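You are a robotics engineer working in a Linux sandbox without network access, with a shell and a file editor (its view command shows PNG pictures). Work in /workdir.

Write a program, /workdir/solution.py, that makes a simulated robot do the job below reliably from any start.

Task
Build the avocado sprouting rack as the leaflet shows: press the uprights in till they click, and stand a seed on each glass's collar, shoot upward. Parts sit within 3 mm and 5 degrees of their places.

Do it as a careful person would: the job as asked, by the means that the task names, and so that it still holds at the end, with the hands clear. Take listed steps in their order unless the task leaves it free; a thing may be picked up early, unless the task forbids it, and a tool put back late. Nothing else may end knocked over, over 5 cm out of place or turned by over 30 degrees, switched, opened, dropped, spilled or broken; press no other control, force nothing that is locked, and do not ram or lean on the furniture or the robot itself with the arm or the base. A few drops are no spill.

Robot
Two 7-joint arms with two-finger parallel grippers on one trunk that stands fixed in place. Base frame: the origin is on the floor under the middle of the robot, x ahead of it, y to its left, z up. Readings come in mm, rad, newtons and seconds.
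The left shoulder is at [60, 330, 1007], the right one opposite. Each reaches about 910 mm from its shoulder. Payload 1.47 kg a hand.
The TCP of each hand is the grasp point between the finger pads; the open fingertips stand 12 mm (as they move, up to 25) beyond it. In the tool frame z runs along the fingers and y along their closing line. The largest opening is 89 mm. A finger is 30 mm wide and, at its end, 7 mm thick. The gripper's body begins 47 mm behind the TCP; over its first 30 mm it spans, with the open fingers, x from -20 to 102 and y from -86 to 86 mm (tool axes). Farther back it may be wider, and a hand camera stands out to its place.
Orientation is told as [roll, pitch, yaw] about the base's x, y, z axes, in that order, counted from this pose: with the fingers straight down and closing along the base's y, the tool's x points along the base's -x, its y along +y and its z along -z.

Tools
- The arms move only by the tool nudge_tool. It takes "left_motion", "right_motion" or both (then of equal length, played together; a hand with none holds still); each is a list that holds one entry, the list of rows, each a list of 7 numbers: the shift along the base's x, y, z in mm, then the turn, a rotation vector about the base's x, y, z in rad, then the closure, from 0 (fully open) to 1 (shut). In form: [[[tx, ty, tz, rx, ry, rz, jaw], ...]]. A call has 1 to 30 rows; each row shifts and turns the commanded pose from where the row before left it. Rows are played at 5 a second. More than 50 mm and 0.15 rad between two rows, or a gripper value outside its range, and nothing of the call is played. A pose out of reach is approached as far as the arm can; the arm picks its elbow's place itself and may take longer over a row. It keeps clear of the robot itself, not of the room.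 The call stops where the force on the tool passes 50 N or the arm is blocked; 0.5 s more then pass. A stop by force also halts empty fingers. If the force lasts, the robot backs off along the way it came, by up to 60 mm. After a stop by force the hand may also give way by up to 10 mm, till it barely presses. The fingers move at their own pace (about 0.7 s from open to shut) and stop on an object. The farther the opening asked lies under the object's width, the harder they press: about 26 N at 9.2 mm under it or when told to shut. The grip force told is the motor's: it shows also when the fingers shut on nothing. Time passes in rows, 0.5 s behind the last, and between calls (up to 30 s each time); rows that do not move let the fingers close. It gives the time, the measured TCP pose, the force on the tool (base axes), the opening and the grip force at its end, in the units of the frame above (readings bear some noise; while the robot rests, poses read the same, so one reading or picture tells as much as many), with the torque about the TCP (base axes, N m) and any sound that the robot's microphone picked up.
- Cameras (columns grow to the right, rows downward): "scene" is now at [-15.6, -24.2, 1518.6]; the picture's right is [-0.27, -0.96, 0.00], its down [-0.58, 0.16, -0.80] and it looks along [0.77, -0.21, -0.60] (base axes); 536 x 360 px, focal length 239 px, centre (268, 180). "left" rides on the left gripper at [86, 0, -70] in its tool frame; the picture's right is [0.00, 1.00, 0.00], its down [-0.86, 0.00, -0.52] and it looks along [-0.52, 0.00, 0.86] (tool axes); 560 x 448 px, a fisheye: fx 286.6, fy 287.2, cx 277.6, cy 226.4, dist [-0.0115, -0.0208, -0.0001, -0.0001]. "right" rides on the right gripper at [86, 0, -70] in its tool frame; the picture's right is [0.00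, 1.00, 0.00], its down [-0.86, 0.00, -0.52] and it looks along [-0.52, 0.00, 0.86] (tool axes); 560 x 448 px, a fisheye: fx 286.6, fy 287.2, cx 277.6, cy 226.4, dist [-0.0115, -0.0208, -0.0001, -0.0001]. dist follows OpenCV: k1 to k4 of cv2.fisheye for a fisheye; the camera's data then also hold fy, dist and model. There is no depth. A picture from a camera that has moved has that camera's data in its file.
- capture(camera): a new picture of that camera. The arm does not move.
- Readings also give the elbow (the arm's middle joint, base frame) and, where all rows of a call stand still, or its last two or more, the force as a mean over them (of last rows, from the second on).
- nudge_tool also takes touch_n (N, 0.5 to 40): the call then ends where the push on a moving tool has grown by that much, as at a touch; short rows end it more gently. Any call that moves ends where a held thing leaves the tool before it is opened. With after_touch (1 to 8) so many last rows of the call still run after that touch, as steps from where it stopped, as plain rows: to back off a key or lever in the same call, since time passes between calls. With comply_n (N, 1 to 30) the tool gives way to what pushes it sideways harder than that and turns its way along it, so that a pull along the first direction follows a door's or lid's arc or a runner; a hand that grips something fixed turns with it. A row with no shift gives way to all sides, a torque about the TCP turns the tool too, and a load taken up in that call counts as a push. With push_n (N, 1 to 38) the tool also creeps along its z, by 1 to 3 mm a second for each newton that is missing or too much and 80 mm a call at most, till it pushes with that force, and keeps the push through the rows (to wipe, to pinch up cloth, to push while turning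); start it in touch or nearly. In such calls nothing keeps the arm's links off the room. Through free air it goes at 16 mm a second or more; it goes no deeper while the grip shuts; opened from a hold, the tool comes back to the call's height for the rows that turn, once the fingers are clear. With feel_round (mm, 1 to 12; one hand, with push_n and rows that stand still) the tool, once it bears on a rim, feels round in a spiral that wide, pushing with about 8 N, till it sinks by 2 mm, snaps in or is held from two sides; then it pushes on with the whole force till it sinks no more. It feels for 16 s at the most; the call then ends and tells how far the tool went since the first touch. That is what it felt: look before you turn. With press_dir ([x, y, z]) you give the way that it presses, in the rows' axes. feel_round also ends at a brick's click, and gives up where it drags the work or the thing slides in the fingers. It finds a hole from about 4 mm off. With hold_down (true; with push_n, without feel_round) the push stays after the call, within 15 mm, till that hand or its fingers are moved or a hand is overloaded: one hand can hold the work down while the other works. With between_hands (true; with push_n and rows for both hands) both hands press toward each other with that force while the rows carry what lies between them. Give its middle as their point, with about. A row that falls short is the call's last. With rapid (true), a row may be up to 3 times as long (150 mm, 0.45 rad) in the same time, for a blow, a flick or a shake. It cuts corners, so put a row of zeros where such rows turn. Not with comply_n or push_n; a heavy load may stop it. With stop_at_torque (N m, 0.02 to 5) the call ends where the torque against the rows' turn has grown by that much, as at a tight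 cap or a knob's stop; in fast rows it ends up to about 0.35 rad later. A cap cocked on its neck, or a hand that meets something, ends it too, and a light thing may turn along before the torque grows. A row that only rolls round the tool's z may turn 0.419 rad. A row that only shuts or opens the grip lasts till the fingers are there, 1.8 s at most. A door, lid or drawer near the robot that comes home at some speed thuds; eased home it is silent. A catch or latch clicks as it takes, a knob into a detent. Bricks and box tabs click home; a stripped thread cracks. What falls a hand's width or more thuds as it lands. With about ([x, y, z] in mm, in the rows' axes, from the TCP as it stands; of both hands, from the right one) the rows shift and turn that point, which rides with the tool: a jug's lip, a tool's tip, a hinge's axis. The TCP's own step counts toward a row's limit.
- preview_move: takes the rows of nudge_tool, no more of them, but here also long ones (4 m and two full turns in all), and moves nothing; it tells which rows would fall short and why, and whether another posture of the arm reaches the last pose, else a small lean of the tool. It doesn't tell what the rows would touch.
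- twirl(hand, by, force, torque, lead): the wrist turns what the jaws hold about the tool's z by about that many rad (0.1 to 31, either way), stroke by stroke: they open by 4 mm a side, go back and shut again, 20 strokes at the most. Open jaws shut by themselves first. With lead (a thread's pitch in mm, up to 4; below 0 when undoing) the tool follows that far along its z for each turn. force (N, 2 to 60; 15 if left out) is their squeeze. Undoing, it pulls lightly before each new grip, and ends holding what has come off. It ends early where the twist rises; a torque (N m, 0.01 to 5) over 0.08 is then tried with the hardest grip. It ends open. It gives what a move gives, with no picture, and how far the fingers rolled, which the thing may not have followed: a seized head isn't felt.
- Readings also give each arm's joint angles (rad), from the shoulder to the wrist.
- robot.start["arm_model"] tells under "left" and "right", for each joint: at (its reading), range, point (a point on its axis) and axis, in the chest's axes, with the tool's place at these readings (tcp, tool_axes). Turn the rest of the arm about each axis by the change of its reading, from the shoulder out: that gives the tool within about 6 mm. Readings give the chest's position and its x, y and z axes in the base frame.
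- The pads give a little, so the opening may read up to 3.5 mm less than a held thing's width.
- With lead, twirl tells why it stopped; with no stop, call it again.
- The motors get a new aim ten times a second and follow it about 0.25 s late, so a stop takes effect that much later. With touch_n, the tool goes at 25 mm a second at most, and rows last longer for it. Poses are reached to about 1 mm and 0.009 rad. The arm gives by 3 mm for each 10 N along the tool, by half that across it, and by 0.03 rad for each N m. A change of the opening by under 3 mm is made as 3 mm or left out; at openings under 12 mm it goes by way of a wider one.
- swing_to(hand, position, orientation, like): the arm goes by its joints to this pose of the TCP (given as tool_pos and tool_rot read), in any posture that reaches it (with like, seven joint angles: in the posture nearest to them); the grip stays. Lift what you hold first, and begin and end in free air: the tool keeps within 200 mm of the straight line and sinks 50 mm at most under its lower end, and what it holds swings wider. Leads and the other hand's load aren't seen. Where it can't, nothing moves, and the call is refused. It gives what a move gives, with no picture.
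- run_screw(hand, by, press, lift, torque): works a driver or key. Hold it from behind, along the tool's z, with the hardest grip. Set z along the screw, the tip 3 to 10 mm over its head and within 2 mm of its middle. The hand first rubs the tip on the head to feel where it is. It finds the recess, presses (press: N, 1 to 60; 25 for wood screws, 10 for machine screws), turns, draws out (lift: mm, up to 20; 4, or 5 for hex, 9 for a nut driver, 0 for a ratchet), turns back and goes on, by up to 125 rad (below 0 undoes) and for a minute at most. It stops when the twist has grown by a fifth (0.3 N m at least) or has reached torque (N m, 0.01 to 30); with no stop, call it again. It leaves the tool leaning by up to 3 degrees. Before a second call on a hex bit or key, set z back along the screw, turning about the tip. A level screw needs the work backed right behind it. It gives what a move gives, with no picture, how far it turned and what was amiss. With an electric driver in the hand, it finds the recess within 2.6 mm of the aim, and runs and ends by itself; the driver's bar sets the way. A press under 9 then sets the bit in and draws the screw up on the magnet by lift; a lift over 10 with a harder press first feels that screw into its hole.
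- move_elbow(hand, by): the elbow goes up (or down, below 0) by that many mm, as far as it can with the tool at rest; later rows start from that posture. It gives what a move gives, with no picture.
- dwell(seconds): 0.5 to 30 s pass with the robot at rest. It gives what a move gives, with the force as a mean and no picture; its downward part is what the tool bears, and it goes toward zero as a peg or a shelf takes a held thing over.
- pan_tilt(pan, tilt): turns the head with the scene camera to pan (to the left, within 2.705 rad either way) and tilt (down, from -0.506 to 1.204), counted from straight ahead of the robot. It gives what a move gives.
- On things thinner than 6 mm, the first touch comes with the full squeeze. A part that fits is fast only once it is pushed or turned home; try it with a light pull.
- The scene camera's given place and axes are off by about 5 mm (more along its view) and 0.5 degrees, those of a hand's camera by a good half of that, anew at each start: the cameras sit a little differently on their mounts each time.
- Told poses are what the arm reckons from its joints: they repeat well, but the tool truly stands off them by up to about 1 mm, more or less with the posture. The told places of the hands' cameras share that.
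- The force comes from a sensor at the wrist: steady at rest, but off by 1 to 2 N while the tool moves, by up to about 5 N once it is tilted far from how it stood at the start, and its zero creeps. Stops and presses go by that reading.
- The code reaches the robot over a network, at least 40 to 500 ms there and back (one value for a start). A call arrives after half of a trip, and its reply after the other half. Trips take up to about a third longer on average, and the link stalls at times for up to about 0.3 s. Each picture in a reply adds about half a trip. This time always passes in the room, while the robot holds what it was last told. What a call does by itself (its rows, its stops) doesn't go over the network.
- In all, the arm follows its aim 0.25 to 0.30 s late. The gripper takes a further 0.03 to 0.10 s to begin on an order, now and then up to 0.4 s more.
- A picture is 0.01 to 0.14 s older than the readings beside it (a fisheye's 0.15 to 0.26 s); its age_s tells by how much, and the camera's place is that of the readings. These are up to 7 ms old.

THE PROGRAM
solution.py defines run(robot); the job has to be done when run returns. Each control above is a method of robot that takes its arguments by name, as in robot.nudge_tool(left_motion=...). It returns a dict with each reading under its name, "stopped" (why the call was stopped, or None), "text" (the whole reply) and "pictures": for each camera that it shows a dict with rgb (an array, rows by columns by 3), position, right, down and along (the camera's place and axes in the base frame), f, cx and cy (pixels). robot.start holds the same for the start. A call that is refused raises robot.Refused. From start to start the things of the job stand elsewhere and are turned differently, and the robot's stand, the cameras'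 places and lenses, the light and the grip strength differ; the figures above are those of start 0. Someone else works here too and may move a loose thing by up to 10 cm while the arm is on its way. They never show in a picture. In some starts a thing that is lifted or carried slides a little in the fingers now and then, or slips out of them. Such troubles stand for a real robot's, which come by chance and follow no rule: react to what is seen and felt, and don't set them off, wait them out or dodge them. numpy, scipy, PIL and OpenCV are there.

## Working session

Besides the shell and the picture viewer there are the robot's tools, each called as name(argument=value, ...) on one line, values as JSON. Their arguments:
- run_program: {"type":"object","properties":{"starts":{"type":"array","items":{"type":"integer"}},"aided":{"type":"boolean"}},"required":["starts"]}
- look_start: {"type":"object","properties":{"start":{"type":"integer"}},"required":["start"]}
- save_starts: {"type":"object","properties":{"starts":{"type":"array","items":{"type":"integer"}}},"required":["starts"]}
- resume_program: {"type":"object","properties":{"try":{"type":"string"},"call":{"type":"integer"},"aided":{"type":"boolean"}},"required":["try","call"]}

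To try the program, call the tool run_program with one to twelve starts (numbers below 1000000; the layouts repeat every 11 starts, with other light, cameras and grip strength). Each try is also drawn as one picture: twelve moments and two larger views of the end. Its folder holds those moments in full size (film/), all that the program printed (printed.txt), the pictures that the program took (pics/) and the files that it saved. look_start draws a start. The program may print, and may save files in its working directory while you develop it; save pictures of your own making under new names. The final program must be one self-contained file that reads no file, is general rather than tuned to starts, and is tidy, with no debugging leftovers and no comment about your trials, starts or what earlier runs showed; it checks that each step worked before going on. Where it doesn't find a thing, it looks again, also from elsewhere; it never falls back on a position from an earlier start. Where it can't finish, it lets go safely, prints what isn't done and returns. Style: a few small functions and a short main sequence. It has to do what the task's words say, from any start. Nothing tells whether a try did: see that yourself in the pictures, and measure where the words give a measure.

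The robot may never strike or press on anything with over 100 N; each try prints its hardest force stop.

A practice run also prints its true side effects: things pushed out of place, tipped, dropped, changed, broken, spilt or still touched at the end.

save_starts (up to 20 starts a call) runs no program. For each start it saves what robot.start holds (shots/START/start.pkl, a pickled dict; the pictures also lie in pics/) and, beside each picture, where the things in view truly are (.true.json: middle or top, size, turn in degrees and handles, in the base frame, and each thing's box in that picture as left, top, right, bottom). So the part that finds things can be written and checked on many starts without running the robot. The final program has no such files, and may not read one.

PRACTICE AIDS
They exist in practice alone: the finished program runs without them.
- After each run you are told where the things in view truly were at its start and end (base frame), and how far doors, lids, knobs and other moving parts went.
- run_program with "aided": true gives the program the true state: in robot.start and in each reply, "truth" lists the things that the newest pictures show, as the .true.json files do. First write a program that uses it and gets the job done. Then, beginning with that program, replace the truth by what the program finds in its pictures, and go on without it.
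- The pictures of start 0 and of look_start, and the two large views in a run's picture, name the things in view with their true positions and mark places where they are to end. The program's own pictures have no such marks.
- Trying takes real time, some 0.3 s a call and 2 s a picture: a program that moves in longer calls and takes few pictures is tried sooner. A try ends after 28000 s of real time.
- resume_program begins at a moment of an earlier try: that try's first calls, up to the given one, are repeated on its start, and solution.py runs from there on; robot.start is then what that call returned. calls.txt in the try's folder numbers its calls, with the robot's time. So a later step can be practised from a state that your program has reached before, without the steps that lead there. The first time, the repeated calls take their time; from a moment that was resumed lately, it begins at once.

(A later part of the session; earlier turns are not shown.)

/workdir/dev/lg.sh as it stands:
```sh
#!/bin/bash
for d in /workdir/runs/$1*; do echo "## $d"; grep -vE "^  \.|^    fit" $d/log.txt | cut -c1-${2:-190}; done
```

```bash
cd /workdir; r=$(ls runs | tail -1 | cut -c1-3); dev/lg.sh $r 120 | grep -E "^##|^MATCH|^SOUGHT|^RESC|^PRINT|^CLICK|Error|^LOWER True" | head -70
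```

```text
## /workdir/runs/028_start13
#### TIP upright 22
MATCHES 0.33[578. -49. 798.]t13 0.31[507. 104. 870.]t15 0.23[491. -48. 860.]t13
MATCHES 0.67[591.  16. 773.]t84 0.44[560.  60. 877.]t23 0.37[542. -84. 837.]t130
SOUGHT upright call 46 cpu 154 err [-0.9  0.3  1.3] tilt 83.7/90 true [592.0, 16.0, 772.0] yaw -8.0
RESCUE right L 75 take lean -9 askew 57 put [694.6  63.7 772.3] tilt 0 askew 29 cpu 155
LOWER True 1.6 [ 0.8  0.1 -0.2] err [-1.7 -1.8  0.4] tilt 0.0/6 true [697.0, 65.0, 815.0] yaw -121.0
LOWER True 13.1 [-0.6 -0.5 -0.1] err [-1.7  1.   1. ] tilt 0.2/1 true [695.0, -156.0, 813.0] yaw -90.0
LOWER True 4.1 [ 0.4 -0.2  0.4] err [-1.1  0.9  1. ] tilt 0.2/1 true [694.0, -156.0, 804.0] yaw -90.0
CLICKED err [-1.7  1.3 -2.2] tilt 0.0/0 true [695.0, -157.0, 803.0] yaw -90.0
LOWER True 4.3 [ 0.  -0.3  0.2] err [1.1 0.7 1.1] tilt 0.1/1 true [695.0, 143.0, 804.0] yaw -90.0
CLICKED err [ 0.   1.2 -2.2] tilt 0.0/0 true [696.0, 143.0, 803.0] yaw -90.0
LOWER True 0.7 [-0.4 -0.1  0.3] err [-0.6  0.4 -1. ] tilt 0.0/0 true [696.0, -7.0, 830.0] yaw -90.0
#### TIP glass 129
MATCHES 0.41[648. -69. 831.]t89 0.37[739. -24. 858.]t90 0.33[682. 186. 842.]t90
MATCHES 0.44[626. 104. 770.]t89 0.43[626.  94. 770.]t90 0.38[ 694. -136.  798.]t35
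MATCHES 0.47[558. 261. 890.]t90 0.30[661. 264. 807.]t20 0.25[513. 117. 811.]t60
MATCHES 0.24[ 512. -140.  810.]t64 0.24[ 734. -283.  870.]t46 0.22[ 548. -174.  873.]t70
MATCHES 0.43[709.  72. 785.]t87 0.40[711. -11. 803.]t70 0.34[718.  56. 811.]t56
MATCHES 0.38[705. -78. 775.]t89 0.37[ 705. -109.  775.]t84 0.28[710.  -6. 790.]t61
MATCHES 0.33[661. 323. 861.]t65 0.31[661. 323. 860.]t66 0.24[673. 260. 813.]t31
MATCHES 0.41[ 632. -473.  812.]t162 0.34[ 684. -533.  873.]t24 0.33[ 776. -295.  854.]t2
SOUGHT glass call 206 cpu 655 err [-133.4   28.1   84.4] tilt 89.8/0 true [691.0, 233.0, 806.0] yaw -90.0
RESCUE left L 80 take lean -10 askew 77 put [585.2  -6.2 752.3] tilt 0 askew 3 cpu 662
RESCUE left L 85 take lean -5 askew 93 put [585.2  -6.2 752.3] tilt 0 askew 3 cpu 666
RESCUE left L 80 take lean -10 askew 77 put [585.2  -6.2 752.3] tilt 0 askew 3 cpu 673
PRINT T: the glass is not where it was seen
MATCHES 0.52[639. 264. 867.]t32 0.48[651. 288. 779.]t89 0.39[665.  73. 867.]t62
MATCHES 0.44[627. 106. 771.]t90 0.39[ 759. -110.  802.]t89 0.36[641.  91. 856.]t90
MATCHES 0.44[558. 260. 890.]t90 0.42[662. 267. 815.]t15 0.22[673. 281. 867.]t45
MATCHES 0.25[ 514. -141.  813.]t62 0.23[ 733. -283.  870.]t45 0.23[ 555. -178.  886.]t45
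MATCHES 0.39[709.  70. 785.]t88 0.37[777. 230. 872.]t43 0.35[965. 224. 877.]t47
MATCHES 0.40[716. -83. 869.]t39 0.40[706. -10. 776.]t88 0.34[ 715. -103.  868.]t59
MATCHES 0.24[720. 322. 871.]t51 0.21[688. 292. 849.]t84 0.17[775. 224. 841.]t13
MATCHES 0.35[ 775. -330.  819.]t7 0.30[ 724. -263.  874.]t48 0.29[ 776. -285.  796.]t47
SOUGHT glass call 293 cpu 1190 err [-52.4  31.2  61.2] tilt 32.0/0 true [691.0, 233.0, 806.0] yaw -90.0
RESCUE right L 30 take lean 62 askew 29 put [585.2  -6.2 752.3] tilt 0 askew 2 cpu 1198
PRINT T: the glass is not in the fingers
MATCHES 0.49[652. 284. 772.]t89 0.07[746. 236. 839.]t68 0.02[721. 234. 812.]t55
MATCHES 0.47[626. 103. 771.]t90 0.36[ 759. -132.  802.]t88 0.36[533. -64. 847.]t89
MATCHES 0.40[546. 251. 869.]t63 0.27[686. 237. 769.]t82 0.25[513. 109. 810.]t53
MATCHES 0.38[ 543. -262.  864.]t73 0.24[ 733. -283.  872.]t45 0.23[ 546. -177.  871.]t64
MATCHES 0.40[709.  70. 782.]t89 0.34[966. 226. 874.]t47 0.31[945. 253. 861.]t54
MATCHES 0.41[706. -11. 777.]t90 0.37[ 712. -132.  806.]t38 0.37[698. -79. 812.]t49
MATCHES 0.42[667. 324. 852.]t13 0.28[694. 323. 862.]t6 0.22[672. 262. 811.]t33
MATCHES 0.32[ 640. -475.  801.]t27 0.27[ 775. -252.  769.]t85 0.22[ 903. -383.  859.]t64
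SOUGHT glass call 368 cpu 1658 err [-39.4 -29.  -34.3] tilt 88.9/0 true [691.0, 313.0, 806.0] yaw -90.0
RESCUE left L 80 take lean -9 askew 91 put [585.2  -6.2 752.3] tilt 0 askew 3 cpu 1661
PRINT ends the left arm was kept from its aim
RESCUE left L 95 take lean 4 askew 81 put [585.2  -6.2 752.3] tilt 0 askew 3 cpu 1664
PRINT ends the left arm was kept from its aim
RESCUE left L 80 take lean -9 askew 91 put [585.2  -6.2 752.3] tilt 0 askew 3 cpu 1667
PRINT T: the left arm was kept from its aim
MATCHES 0.36[535. 355. 862.]t48 0.35[533. 198. 857.]t48 0.33[813. 209. 807.]t33
MATCHES 0.46[626. 100. 770.]t89 0.41[ 692. -134.  799.]t32 0.36[536. -65. 853.]t83
MATCHES 0.44[558. 260. 892.]t90 0.28[686. 238. 773.]t79 0.26[520. 116. 824.]t55
MATCHES 0.28[ 736. -273.  857.]t33 0.24[ 509. -124.  807.]t74 0.23[ 543. -173.  866.]t60
MATCHES 0.45[706.  37. 862.]t24 0.45[709.  70. 783.]t89 0.34[720.  49. 815.]t66
MATCHES 0.38[706. -80. 779.]t89 0.38[ 705. -108.  779.]t88 0.36[707.   1. 786.]t80
MATCHES 0.43[663. 327. 827.]t12 0.24[692. 321. 877.]t7 0.17[703. 263. 882.]t52
MATCHES 0.35[ 684. -531.  880.]t24 0.32[ 725. -264.  875.]t49 0.29[ 777. -296.  864.]t2
SOUGHT glass call 453 cpu 2171 err [ -64.5 -132.6  -35.8] tilt 88.8/0 true [691.0, 233.0, 806.0] yaw -90.0
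RESCUE right L 90 take lean 1 askew 49 put [585.2  -6.2 752.3] tilt 0 askew 2 cpu 2176
RESCUE left L 90 take lean -1 askew 65 put [585.2  -6.2 752.3] tilt 0 askew 3 cpu 2181
RESCUE right L 90 take lean 1 askew 49 put [585.2  -6.2 752.3] tilt 0 askew 2 cpu 2185
PRINT T: the glass is not in the fingers
PRINT gave up glass
## /workdir/runs/028_start14
#### TIP upright 22
MATCHES 0.27[548. -19. 839.]t142 0.27[548. -19. 839.]t142 0.27[529.  88. 811.]t45
```

```bash
cd /workdir; ls; ls dev; ls runs | tail -20; wc dev/main.py
```

```text
dev
pics
runs
shots
solution.py
start0
aided.py
base_exp.py
bias.py
cover.py
drop.py
ed.py
fallen.py
ft.py
hooks.py
kin.py
lg.sh
lib.py
main.py
main_v1.py
main_v2.py
main_v3.py
mk.sh
mkt.sh
mont.py
mounts.pkl
rp.py
sk.py
tip.py
vision.py
vt.py
020_start5
021_start6
021_start7
021_start8
021_start9
022_start0
022_start10
022_start6
022_start7
023_start11
023_start12
023_start13
024_start21
024_start22
024_start23
024_start24
026_start11
027_start12
028_start13
028_start14
  957  6170 47778 dev/main.py
```

```bash
cd /workdir; sed -n 1,480p dev/main.py
```

```text
"""Builds the avocado sprouting rack: two uprights, the rail, then four glasses, collars and seeds.

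Every part is found and measured by fitting its outline to the pictures. Poses are 4 x 4 matrices
in mm; a part's frame has its origin at its foot, z up and y along the line that the fingers close on.
"""
from collections import namedtuple
from contextlib import suppress
from dataclasses import dataclass, replace
from itertools import product

import cv2
import numpy as np
from scipy.spatial.distance import cdist
from scipy.spatial.transform import Rotation


class Trouble(Exception):
    """A step did not go as planned, but may be tried again."""


class Unfinished(Exception):
    """The job cannot be finished."""


# ---------------------------------------------------------------- geometry

def frame(position=(0, 0, 0), turn=(0, 0, 0)):
    pose = np.eye(4)
    pose[:3, :3] = Rotation.from_rotvec(turn, degrees=True).as_matrix()
    pose[:3, 3] = position
    return pose


def level(position=(0, 0, 0), yaw=0.0):
    return frame(position, (0, 0, yaw))


def up(height):
    return frame((0, 0, height))


def hand(lean):
    """A hand that points down, leaning forward by `lean` degrees, with its camera in front."""
    return frame(turn=(0, -lean, 0)) @ frame(turn=(180, 0, 0))


def carry(pose, points):
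    return np.asarray(points, float) @ pose[:3, :3].T + pose[:3, 3]


def yaw_of(pose):
    return np.degrees(np.arctan2(pose[1, 0], pose[0, 0]))


def tilt_of(pose):
    return np.degrees(np.arccos(np.clip(pose[2, 2], -1, 1)))


def levelled(pose):
    return level(pose[:3, 3], yaw_of(pose))


def apart(a, b):
    """Horizontal distance of two poses."""
    return np.linalg.norm(a[:2, 3] - b[:2, 3])


def unit(v):
    return v / np.linalg.norm(v, axis=-1, keepdims=True)


def grid(xs, ys, zs):
    return np.array([(x, y, z) for x in xs for y in ys for z in zs], float)


def ring(radius, z, x=0.0):
    angle = np.linspace(0, 2 * np.pi, 40, endpoint=False)
    return np.c_[x + radius * np.cos(angle), radius * np.sin(angle), np.full(40, z)]


inv = np.linalg.inv


# ---------------------------------------------------------------- the parts

# A convex shape, and the mix of red, green and blue that rises from its inside to its outside (ANY: any change).
Outline = namedtuple('Outline', 'points rise solid', defaults=[False])
ANY, RED, CYAN, GREY = np.array([(0, 0, 0), (1, 0, 0), (0, 1, 1), (1 / 3, 1 / 3, 1 / 3)])
UNGREEN, UNBROWN, UNLEAFY, UNWALNUT = np.array([(2.5, -2.5, 0), (-0.85, 0, 1), (0.5, -1.5, 1), (-0.2, 0.5, 0.4)])
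HOLES, SLOTS = (-105, -35, 35, 105), (-150, 150)


@dataclass(eq=False)
class Part:
    name: str
    outlines: list          # what shows of it on the table
    bulk: np.ndarray        # points on its upper side, for keeping clear of it
    seats: tuple            # where it belongs, in the frame of the rack's base
    on: 'Part' = None       # the part that it is lined up with
    in_hand: list = None    # what shows of it in the fingers, if that differs
    in_rack: list = None    # what shows of it in its seat, if that differs
    fallen: list = None     # what shows of it however it lies, if that differs
    tilts: tuple = (0,)     # the tilts at which it may come to rest
    entry: float = 0        # how far it sinks from meeting the rack to its seat
    short: float = 4        # how far above its seat a touch still counts as home
    width: float = 0        # between the finger pads
    hold: float = 0         # height at which the pads hold it
    low: float = 0          # height of the lowest corner of the fingers
    lean: int = 10          # least lean of the hand
    stage: float = 70       # how far in front of its seat it is measured in the fingers
    rest: float = 0         # height of its foot over the table as it is laid out
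    round: bool = True
    snug: bool = False      # whether it fits so closely that it may catch on the rim

    def __post_init__(self):
        self.in_hand, self.in_rack, self.fallen = (o or self.outlines for o in (self.in_hand, self.in_rack, self.fallen))
        self.top, self.radius = self.bulk[:, 2].max(), np.hypot(*self.bulk[:, :2].T).max()

    def body(self, pose):
        return carry(pose, np.r_[self.bulk, self.bulk * (1, 1, 0)] * 1.05)

    def turns(self):
        """The turns about its own axis that leave it the same."""
        return [level(yaw=yaw) for yaw in range(0, 360, 10 if self.round else 180)]

    def lowest(self, pose):
        return carry(pose, np.vstack([(0, 0, 0), *(outline.points for outline in self.fallen)]))[:, 2].min()

    def laid(self, turn):
        """Its pose when it lies turned by `turn` on a level surface, with its middle over the origin."""
        pose = turn @ up(-self.top / 2)
        return up(-self.lowest(pose)) @ pose

    def postures(self):
        """The ways in which it may have come to rest."""
        step = min(450 / max(self.radius, self.top / 2), 20)
        for tilt in self.tilts:
            for yaw in np.arange(0, 360 if tilt % 180 else 1 if self.round else 180, step):
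                yield self.laid(level(yaw=yaw) @ frame(turn=(tilt, 0, 0)))


def board(width, top, hole, slot_x, slot_y):
    """Outlines and bulk of a board with four round holes and two slots."""
    outlines = [Outline(grid((-172, 172), (-width / 2, width / 2), [top]), ANY)]
    outlines += [Outline(ring(hole / 2, top, x), RED) for x in HOLES]
    outlines += [Outline(grid((x - slot_x / 2, x + slot_x / 2), (-slot_y / 2, slot_y / 2), [top]), RED) for x in SLOTS]
    return outlines, grid(np.linspace(-172, 172, 44), np.linspace(-width / 2, width / 2, 9), [top])


def turned(*profile):
    """Points of a round body with the given (radius, height) profile."""
    return np.vstack([ring(radius, z) for radius, z in profile])


def seats(places, height, yaw=0):
    return tuple(level((x, 0, height), yaw) for x in places)


GLASS_RIM = Outline(ring(21, 104), UNGREEN)
SHOOT = Outline(turned((1.5, 43), (2, 56), (0.5, 62)), UNLEAFY)
EGG = Outline(turned((8, 1), (14, 7), (16.8, 13), (17.7, 19), (16.8, 26), (14, 34), (9, 41)), UNBROWN)

BASE = Part('base', *board(96, 20, 44, 12.5, 36.5), seats([0], 0), round=False)
UPRIGHT = Part('upright',
               [Outline(grid((-x, x), (-6, 6), zs), UNWALNUT, True) for x, zs in ((18, (0, 12)), (28, (12, 62)), (13, (62, 81)))],
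               np.r_[grid((-28, -20, 20, 28), (-6, 6), [62]), grid((-13, -4, 4, 13), (-6, 6), [81])],
               seats(SLOTS, 8, 90), BASE, tilts=(0, 45, 90), entry=12, short=5, width=12, hold=52, low=24, stage=-12, rest=6, round=False, snug=True)
RAIL = Part('rail', *board(58, 12, 45, 13.5, 28), seats([0], 70), BASE,
            entry=19, width=58, hold=6, low=1, lean=0, stage=95, round=False)
GLASS = Part('glass', [GLASS_RIM, Outline(turned((21, 0), (21, 104)), UNGREEN)], ring(21, 104), seats(HOLES, 7), RAIL,
             in_hand=[GLASS_RIM, Outline(ring(16.3, 4), -CYAN)], in_rack=[GLASS_RIM],
             fallen=[Outline(turned((19.7, 0), (19.7, 104)), UNGREEN)], tilts=(0, 50, 90),
             entry=75, short=6, width=42, hold=94, low=79, lean=38, snug=True)
COLLAR = Part('collar', [Outline(ring(24.5, 19), -GREY), Outline(ring(6, 6), GREY)], ring(24.5, 19), seats(HOLES, 103), GLASS,
              in_hand=[Outline(ring(r, z), ANY) for r, z in ((24.5, 19), (21, 19), (12.3, 6), (6, 6))],
              fallen=[Outline(turned((24.5, 8), (24.5, 19)), -GREY), Outline(ring(21, 19), GREY)],
              tilts=(0, 25, 50, 90), entry=8, short=5, width=49, hold=16.5, low=2)
SEED = Part('seed', [EGG], turned((18, 25), (10, 42), (6, 62))[::2], seats(HOLES, 109), COLLAR,
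            in_hand=[EGG, SHOOT], fallen=[EGG, SHOOT], tilts=(0, 50, 100),
            entry=13, short=13, width=36, hold=19, low=5)
STEPS = (UPRIGHT, RAIL, GLASS, COLLAR, SEED)


def moved(outlines, pose):
    return [outline._replace(points=carry(pose, outline.points)) for outline in outlines]


# ---------------------------------------------------------------- seeing

def project(pic, points):
    rays = np.asarray(points, float) - pic['position']
    x, y, z = rays @ pic['right'], rays @ pic['down'], rays @ pic['along']
    spread = 1 / z
    if 'dist' in pic:
        radius = np.hypot(x, y) + 1e-9
        angle = np.arctan2(radius, z)
        spread = angle * np.polyval([*pic['dist'][::-1], 1], angle ** 2) / radius
    return np.stack([pic['cx'] + pic['f'] * x * spread, pic['cy'] + pic.get('fy', pic['f']) * y * spread], -1)


def colours(pic, points):
    pixels = project(pic, points).astype(np.float32)
    return cv2.remap(pic['rgb'], pixels[..., 0], pixels[..., 1], cv2.INTER_LINEAR)


def shifted(pic, motion):
    """The same picture with its camera moved."""
    axes = {name: motion[:3, :3] @ pic[name] for name in ('right', 'down', 'along')}
    return {**pic, **axes, 'position': carry(motion, pic['position'])}


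def silhouette(points, eye):
    """Corners of a convex shape as seen from `eye`, and the outward direction of each side."""
    rays = points - eye
    axis = unit(unit(rays).mean(0))
    across = unit(np.cross(axis, (0.6, 0.8, 0.01)))
    flat = rays @ np.c_[across, np.cross(axis, across)] / (rays @ axis)[:, None]
    corners = points[cv2.convexHull(flat.astype(np.float32), returnPoints=False)[:, 0]]
    outward = unit(np.cross(corners - eye, np.roll(corners, -1, 0) - eye))
    return corners, outward * -np.sign(outward @ axis)[:, None]


def hidden(points, bodies, eye, margin):
    result = np.zeros(len(points), bool)
    for body in bodies:
        result |= ((points - eye) @ silhouette(body, eye)[1].T < margin).all(1)
    return result


def edge_points(outlines, pose, eye):
    """Points along the outlines, with their outward directions and colour mixes."""
    rows = []
    for outline in outlines:
        corners, outward = silhouette(carry(pose, outline.points), eye)
        sides = np.roll(corners, -1, 0) - corners
        lengths = np.linalg.norm(sides, axis=1)
        ends = np.cumsum(lengths)
        run = np.arange(1, ends[-1], 2.0)
        side = np.searchsorted(ends, run)
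        points = corners[side] + sides[side] * (1 - (ends[side] - run) / lengths[side])[:, None]
        others = [carry(pose, o.points) for o in outlines if o.solid and o is not outline]
        rows.append(np.c_[points, outward[side], np.tile(outline.rise, (len(run), 1))][~hidden(points, others, eye, 0.3)])
    return np.hsplit(np.vstack(rows), 3)


def in_view(pic, points):
    u, v = project(pic, points).T
    inside = (np.hypot(u - pic['cx'], v - pic['cy']) < 275) & (v > 8) & (v < 0.87 * len(pic['rgb']))
    return inside & ~hidden(points, pic['blockers'], pic['position'], 1.5)


def contrast(inner, outer, rise):
    change = np.where(rise.any(-1), ((outer - inner) * rise).sum(-1), np.linalg.norm(outer - inner, axis=-1) * 0.7)
    return change / (inner.mean(-1) + outer.mean(-1) + 40)


def edge_offsets(pic, points, outward, rise, reach):
    """For each point: how many pixels outward the best edge lies, its contrast, and a pixel's size in mm."""
    pixel = np.linalg.norm(points - pic['position'], axis=1, keepdims=True) / pic['f']
    steps = np.arange(-reach - 1.5, reach + 1.6, 0.5)
    sideways = np.cross(outward, unit(points - pic['position'])) * pixel
    lines = points[:, None] + (outward * pixel)[:, None] * steps[:, None]
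    rgb = sum(colours(pic, lines + k * sideways[:, None]) for k in (-1.5, 0, 1.5)) / 3
    strength, steps = contrast(rgb[:, :-4], rgb[:, 4:], rise[:, None]), steps[2:-2]
    best = 1 + (strength * (1 - 0.5 * (steps / (reach + 1)) ** 2))[:, 1:-1].argmax(1)
    before, peak, after = (strength[np.arange(len(points)), best + k] for k in (-1, 0, 1))
    between = np.clip(0.25 * (after - before) / np.maximum(2 * peak - before - after, 1e-6), -0.5, 0.5)
    return steps[best] + between, peak, pixel


def fit(pics, outlines, guess, slack, reaches=(10, 7, 5, 3, 2, 2)):
    """Draws `guess` onto the edges in the pictures; `slack` is its doubt along and about its own axes.

    Returns the pose and the share of the outline that lies on an edge.
    """
    stiffness = np.asarray(slack, float) ** -2
    axes, change = guess[:3, :3], np.zeros(6)
    for reach in reaches:
        pose, rows = guess @ frame(change[:3], change[3:]), []
        for pic in pics:
            points, outward, rise = edge_points(outlines, pose, pic['position'])
            shown = in_view(pic, points)
            if shown.sum() >= 12:
                points, outward = points[shown], outward[shown]
                offsets, peaks, pixel = edge_offsets(pic, points, outward, rise[shown], reach)
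                lever = np.radians(np.cross(points - pose[:3, 3], outward))
                rows.append(np.c_[outward @ axes / pixel, lever @ axes / pixel, offsets, peaks])
        if not rows:
            return guess, 0.0
        rows = np.vstack(rows)
        effect, offsets, clear, step = rows[:, :6], rows[:, 6], np.clip(rows[:, 7] / 0.07, 0, 1), np.zeros(6)
        for scale in (reach, reach / 2, reach / 4):
            misses = offsets - effect @ step
            weighted = effect.T * clear ** 2 / (1 + (misses / scale) ** 2) ** 2
            step = np.linalg.solve(weighted @ effect + np.diag(stiffness), weighted @ offsets - stiffness * change)
        change += step
    return guess @ frame(change[:3], change[3:]), np.mean(clear * (np.abs(misses) < 1))


def best_fit(pics, outlines, guesses, slack):
    return max((fit(pics, outlines, guess, slack) for guess in guesses), key=lambda found: found[1])


def best_in_cell(pic, outlines, pose, step):
    """Score and pose of the best match among the shifts of `pose` by up to 30 mm."""
    shifts = grid(*[np.arange(step / 2 - 30, 30, step)] * 2, [0])
    points, outward, rise = edge_points(outlines, pose, pic['position'])
    some = np.linspace(0, len(points) - 1, 70).astype(int)
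    inner, outer = (colours(pic, shifts[:, None] + (points + k * step * outward)[some]) for k in (-0.7, 0.7))
    scores = np.clip(contrast(inner, outer, rise[some]), -0.05, 0.15).mean(1)
    return scores.max(), frame(shifts[scores.argmax()]) @ pose


def candidates(pic, part, outlines, postures, centre, span):
    """(score, pose) of rough matches of the given postures within `span` of the point `centre`."""
    cells, step = np.arange(30 - span, span, 60), 6 if part.radius > 100 else 4
    scored = [best_in_cell(pic, outlines, frame(cell) @ posture, step)
              for cell in centre + grid(cells, cells, [0]) for posture in postures]
    return [s for s in scored if s[0] > 0.03]


def distinct(scored, spacing):
    """The poses of (score, pose) pairs, best first, without those that lie close to a better one."""
    kept = []
    for _, pose in sorted(scored, key=lambda s: -s[0]):
        if all(apart(pose, other) > spacing for other in kept):
            kept.append(pose)
    return kept


def in_sight(pics, outlines, pose):
    """A factor for the share of a fit, which falls below one where little of the outline shows."""
    shown = np.mean([in_view(pic, edge_points(outlines, pose, pic['position'])[0]).mean() for pic in pics])
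    return min(1, shown / 0.6)


def search(pic, part, centre, span, yaws=(0,), height_doubt=0.03):
    """All poses near `centre` at which the part is clearly seen standing, the clearest first."""
    found, rough = [], candidates(pic, part, part.outlines, [level(yaw=yaw) for yaw in yaws], centre, span)
    for guess in distinct(rough, 12)[:12]:
        pose, share = fit([pic], part.outlines, guess, (8, 8, height_doubt, 0.2, 0.2, 0.01 if part.round else 5))
        found.append((share * in_sight([pic], part.outlines, pose), levelled(pose)))
    return distinct([f for f in found if f[0] > 0.6], part.radius)


def search_fallen(pics, part, centre, heights, others):
    """(share, pose) of the best matches of the part in any posture near `centre`, leaving out the poses `others`."""
    middle = up(part.top / 2)
    outlines, bodies = moved(part.fallen, inv(middle)), [part.body(pose) for pose in others]
    postures = [up(height) @ posture @ middle for height in heights for posture in part.postures()]
    rough = [c for pic in pics for c in candidates(pic, part, outlines, postures, centre, 150)
             if all(np.linalg.norm((c[1] - other @ middle)[:3, 3]) > 25 for other in others)]
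    rough.sort(key=lambda c: -c[0])
    pics = [{**pic, 'blockers': pic['blockers'] + bodies} for pic in pics]
    slack = np.array([10, 10, 10, 15, 15, 0.01 if part.round else 15])
    for place in distinct(rough[:3000], 25)[:10]:
        pose, _ = best_fit(pics, outlines, [guess for _, guess in rough if apart(guess, place) < 20][:30], slack)
        either_way = [fit(pics, outlines, guess, slack / 5) for guess in (pose, pose @ frame(turn=(180, 0, 0)))]
        pose, share = max(either_way, key=lambda found: found[1] + 0.03 * found[0][2, 2])
        if part.lowest(pose @ inv(middle)) > centre[2] - 10:
            yield share * in_sight(pics, outlines, pose), pose @ inv(middle)


# ---------------------------------------------------------------- the arms

FULL_OPENING = 88.8
HOUSING = grid((-30, 40), (-62, 62), (-40, -120))
# Points on the underside of the hand's body, its wrist and its camera, in the tool frame.
UNDERSIDE = np.vstack([grid((-20, 8, 35), np.linspace(-55, 55, 9), [-47]),
                       grid([-55], (-30, 0, 30), (-85, -125, -165, -205)), grid((75, 105), (-15, 15), [-55])])


def tip(opening):
    """How far the fingertips stand beyond the TCP."""
    return np.sqrt(54.7 ** 2 - (opening / 2 - 9) ** 2) - 29.7


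def fingers(opening):
    """The two fingers with their links, as convex bodies in the tool frame."""
    end, knuckle = tip(opening), (55 + 0.38 * opening, -33 - 0.27 * opening)
    one = np.r_[grid((-15, 0, 15), (opening / 2, opening / 2 + 7), (end, end - 20, end - 45)),
                grid((-15, 0, 15), [opening / 2 + 13], (end - 9, end - 22)),
                grid((-15, 0, 15), [opening / 2 + 19], [end - 40]),
                grid((-15, 0, 15), knuckle[:1], knuckle[1:])]
    return [one, one * (1, -1, 1)]


def grip_on(part, lean, ahead=None):
    """Pose of the tool in the frame of the part that it holds, with the fingertips `ahead` of the held spot."""
    if ahead is None:
        ahead = (part.hold - part.low - 15 * np.sin(np.radians(lean))) / np.cos(np.radians(lean))
    return up(part.hold) @ hand(lean) @ up(ahead - tip(part.width))


class Arm:
    def __init__(self, robot, side):
        self.robot, self.side, self.sign = robot, side, 1 if side == 'left' else -1
        self.shoulder = np.array([60, 330 * self.sign, 1007.0])
        self.home = level((400, 470 * self.sign, 1020)) @ hand(10)
        self.part = None                # what it holds
        self.taken = self.grip = None   # the tool's pose in that part's frame: as it was taken, and as last measured
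        self.closure, self.clicks = 0.0, 0
        self.note(robot.start)
        self.camera = carry(inv(self.tool), robot.start['pictures'][side]['position'])
        self.aim = self.tool[:3, 3].copy()

    def note(self, reply):
        turn = Rotation.from_euler('xyz', reply[self.side + '_tool_rot']).as_rotvec(degrees=True)
        self.tool = frame(reply[self.side + '_tool_pos'], turn) @ frame(turn=(0, 180, 0))
        self.force = np.array(reply[self.side + '_ft_force'])
        self.opening = reply[self.side + '_gripper_width']
        self.clicks += any('heard' in line and ('snap' in line or 'click' in line)
                           for line in reply.get('text', '').splitlines())

    def reaches(self, tool, spare=20):
        wrist = carry(tool, (0, 0, -247)) - self.shoulder
        along = wrist @ tool[:3, 2]
        return np.hypot(along, np.sqrt(wrist @ wrist - along ** 2) - 76) < 648 - spare

    def within_reach(self, tool):
        """The tool pose, drawn toward the shoulder as far as the arm needs."""
        while not self.reaches(tool, 5):
            tool = frame(unit(self.shoulder - tool[:3, 3]) * (2, 2, 0)) @ tool
        return tool

    def bearing(self, pose):
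        return np.degrees(np.arctan2(*(pose[:3, 3] - self.shoulder)[1::-1]))

    def askew(self, tool):
        """How far the hand's heading is turned from the line that leads away from the shoulder."""
        return abs((np.degrees(np.arctan2(tool[0, 1], -tool[1, 1])) - self.bearing(tool) + 180) % 360 - 180)

    def swing(self, tool):
        """Goes by its joints to a tool pose, in the posture nearest to the working one, with the camera in front."""
        angles = Rotation.from_matrix((tool @ frame(turn=(0, 180, 0)))[:3, :3]).as_euler('xyz')
        try:
            self.note(self.robot.swing_to(hand=self.side, position=tool[:3, 3].tolist(),
                                          orientation=angles.tolist(), like=[0, 0, 0, 1.9, 0, 1.3, 0]))
        except self.robot.Refused as refusal:
            raise Trouble(f'the {self.side} arm cannot swing to its aim') from refusal
        self.aim = self.tool[:3, 3].copy()

    def play(self, steps, **options):
        """Plays rows of shift and turn; returns why they were stopped, if they were."""
        for first in range(0, len(steps), 30):
            rows = np.array(steps[first:first + 30], float)
            motion = [[[*row, self.closure] for row in rows.tolist()]]
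            reply = self.robot.nudge_tool(**{self.side + '_motion': motion}, **options)
            self.note(reply)
            if reply['stopped']:
                sideways = np.abs(rows[:, :2]).sum() > 0
                self.aim = np.r_[self.tool[:2, 3] if sideways else self.aim[:2], self.tool[2, 3]]
                return reply['stopped']
            self.aim = self.aim + rows[:, :3].sum(0)
        return None

    def move(self, *tools, opening=None, pace=35):
        """Moves through free air by way of the given tool poses and comes to rest."""
        if opening is not None:
            self.closure = float(1 - opening / FULL_OPENING)
        steps, place, axes = [], self.aim, self.tool[:3, :3]
        for tool in tools:
            shift, turn = tool[:3, 3] - place, Rotation.from_matrix(tool[:3, :3] @ axes.T).as_rotvec()
            count = int(max(np.linalg.norm(shift) / pace, np.linalg.norm(turn) / 0.11)) + 1
            steps += [np.r_[shift, turn] / count] * count
            place, axes = tool[:3, 3], tool[:3, :3]
        stopped = self.play(steps + [np.zeros(6)] * 2)
        miss = self.tool[:3, 3] - self.aim
        self.aim = self.aim + miss * (0.25 if np.linalg.norm(miss) < 2 else 1)
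        if stopped or np.linalg.norm(miss) > 5:
            raise Trouble(f'the {self.side} arm was {stopped or "kept from its aim"}')

    def shift(self, shift, pace, **options):
        count = int(np.linalg.norm(shift) / pace) + 1
        return self.play([np.r_[shift, 0, 0, 0] / count] * count, **options)

    def lower(self, height, pace, force):
        """Goes straight down to the given height of the TCP; returns whether a touch ended it."""
        return bool(self.shift((0, 0, height - self.aim[2]), pace, touch_n=force))
```

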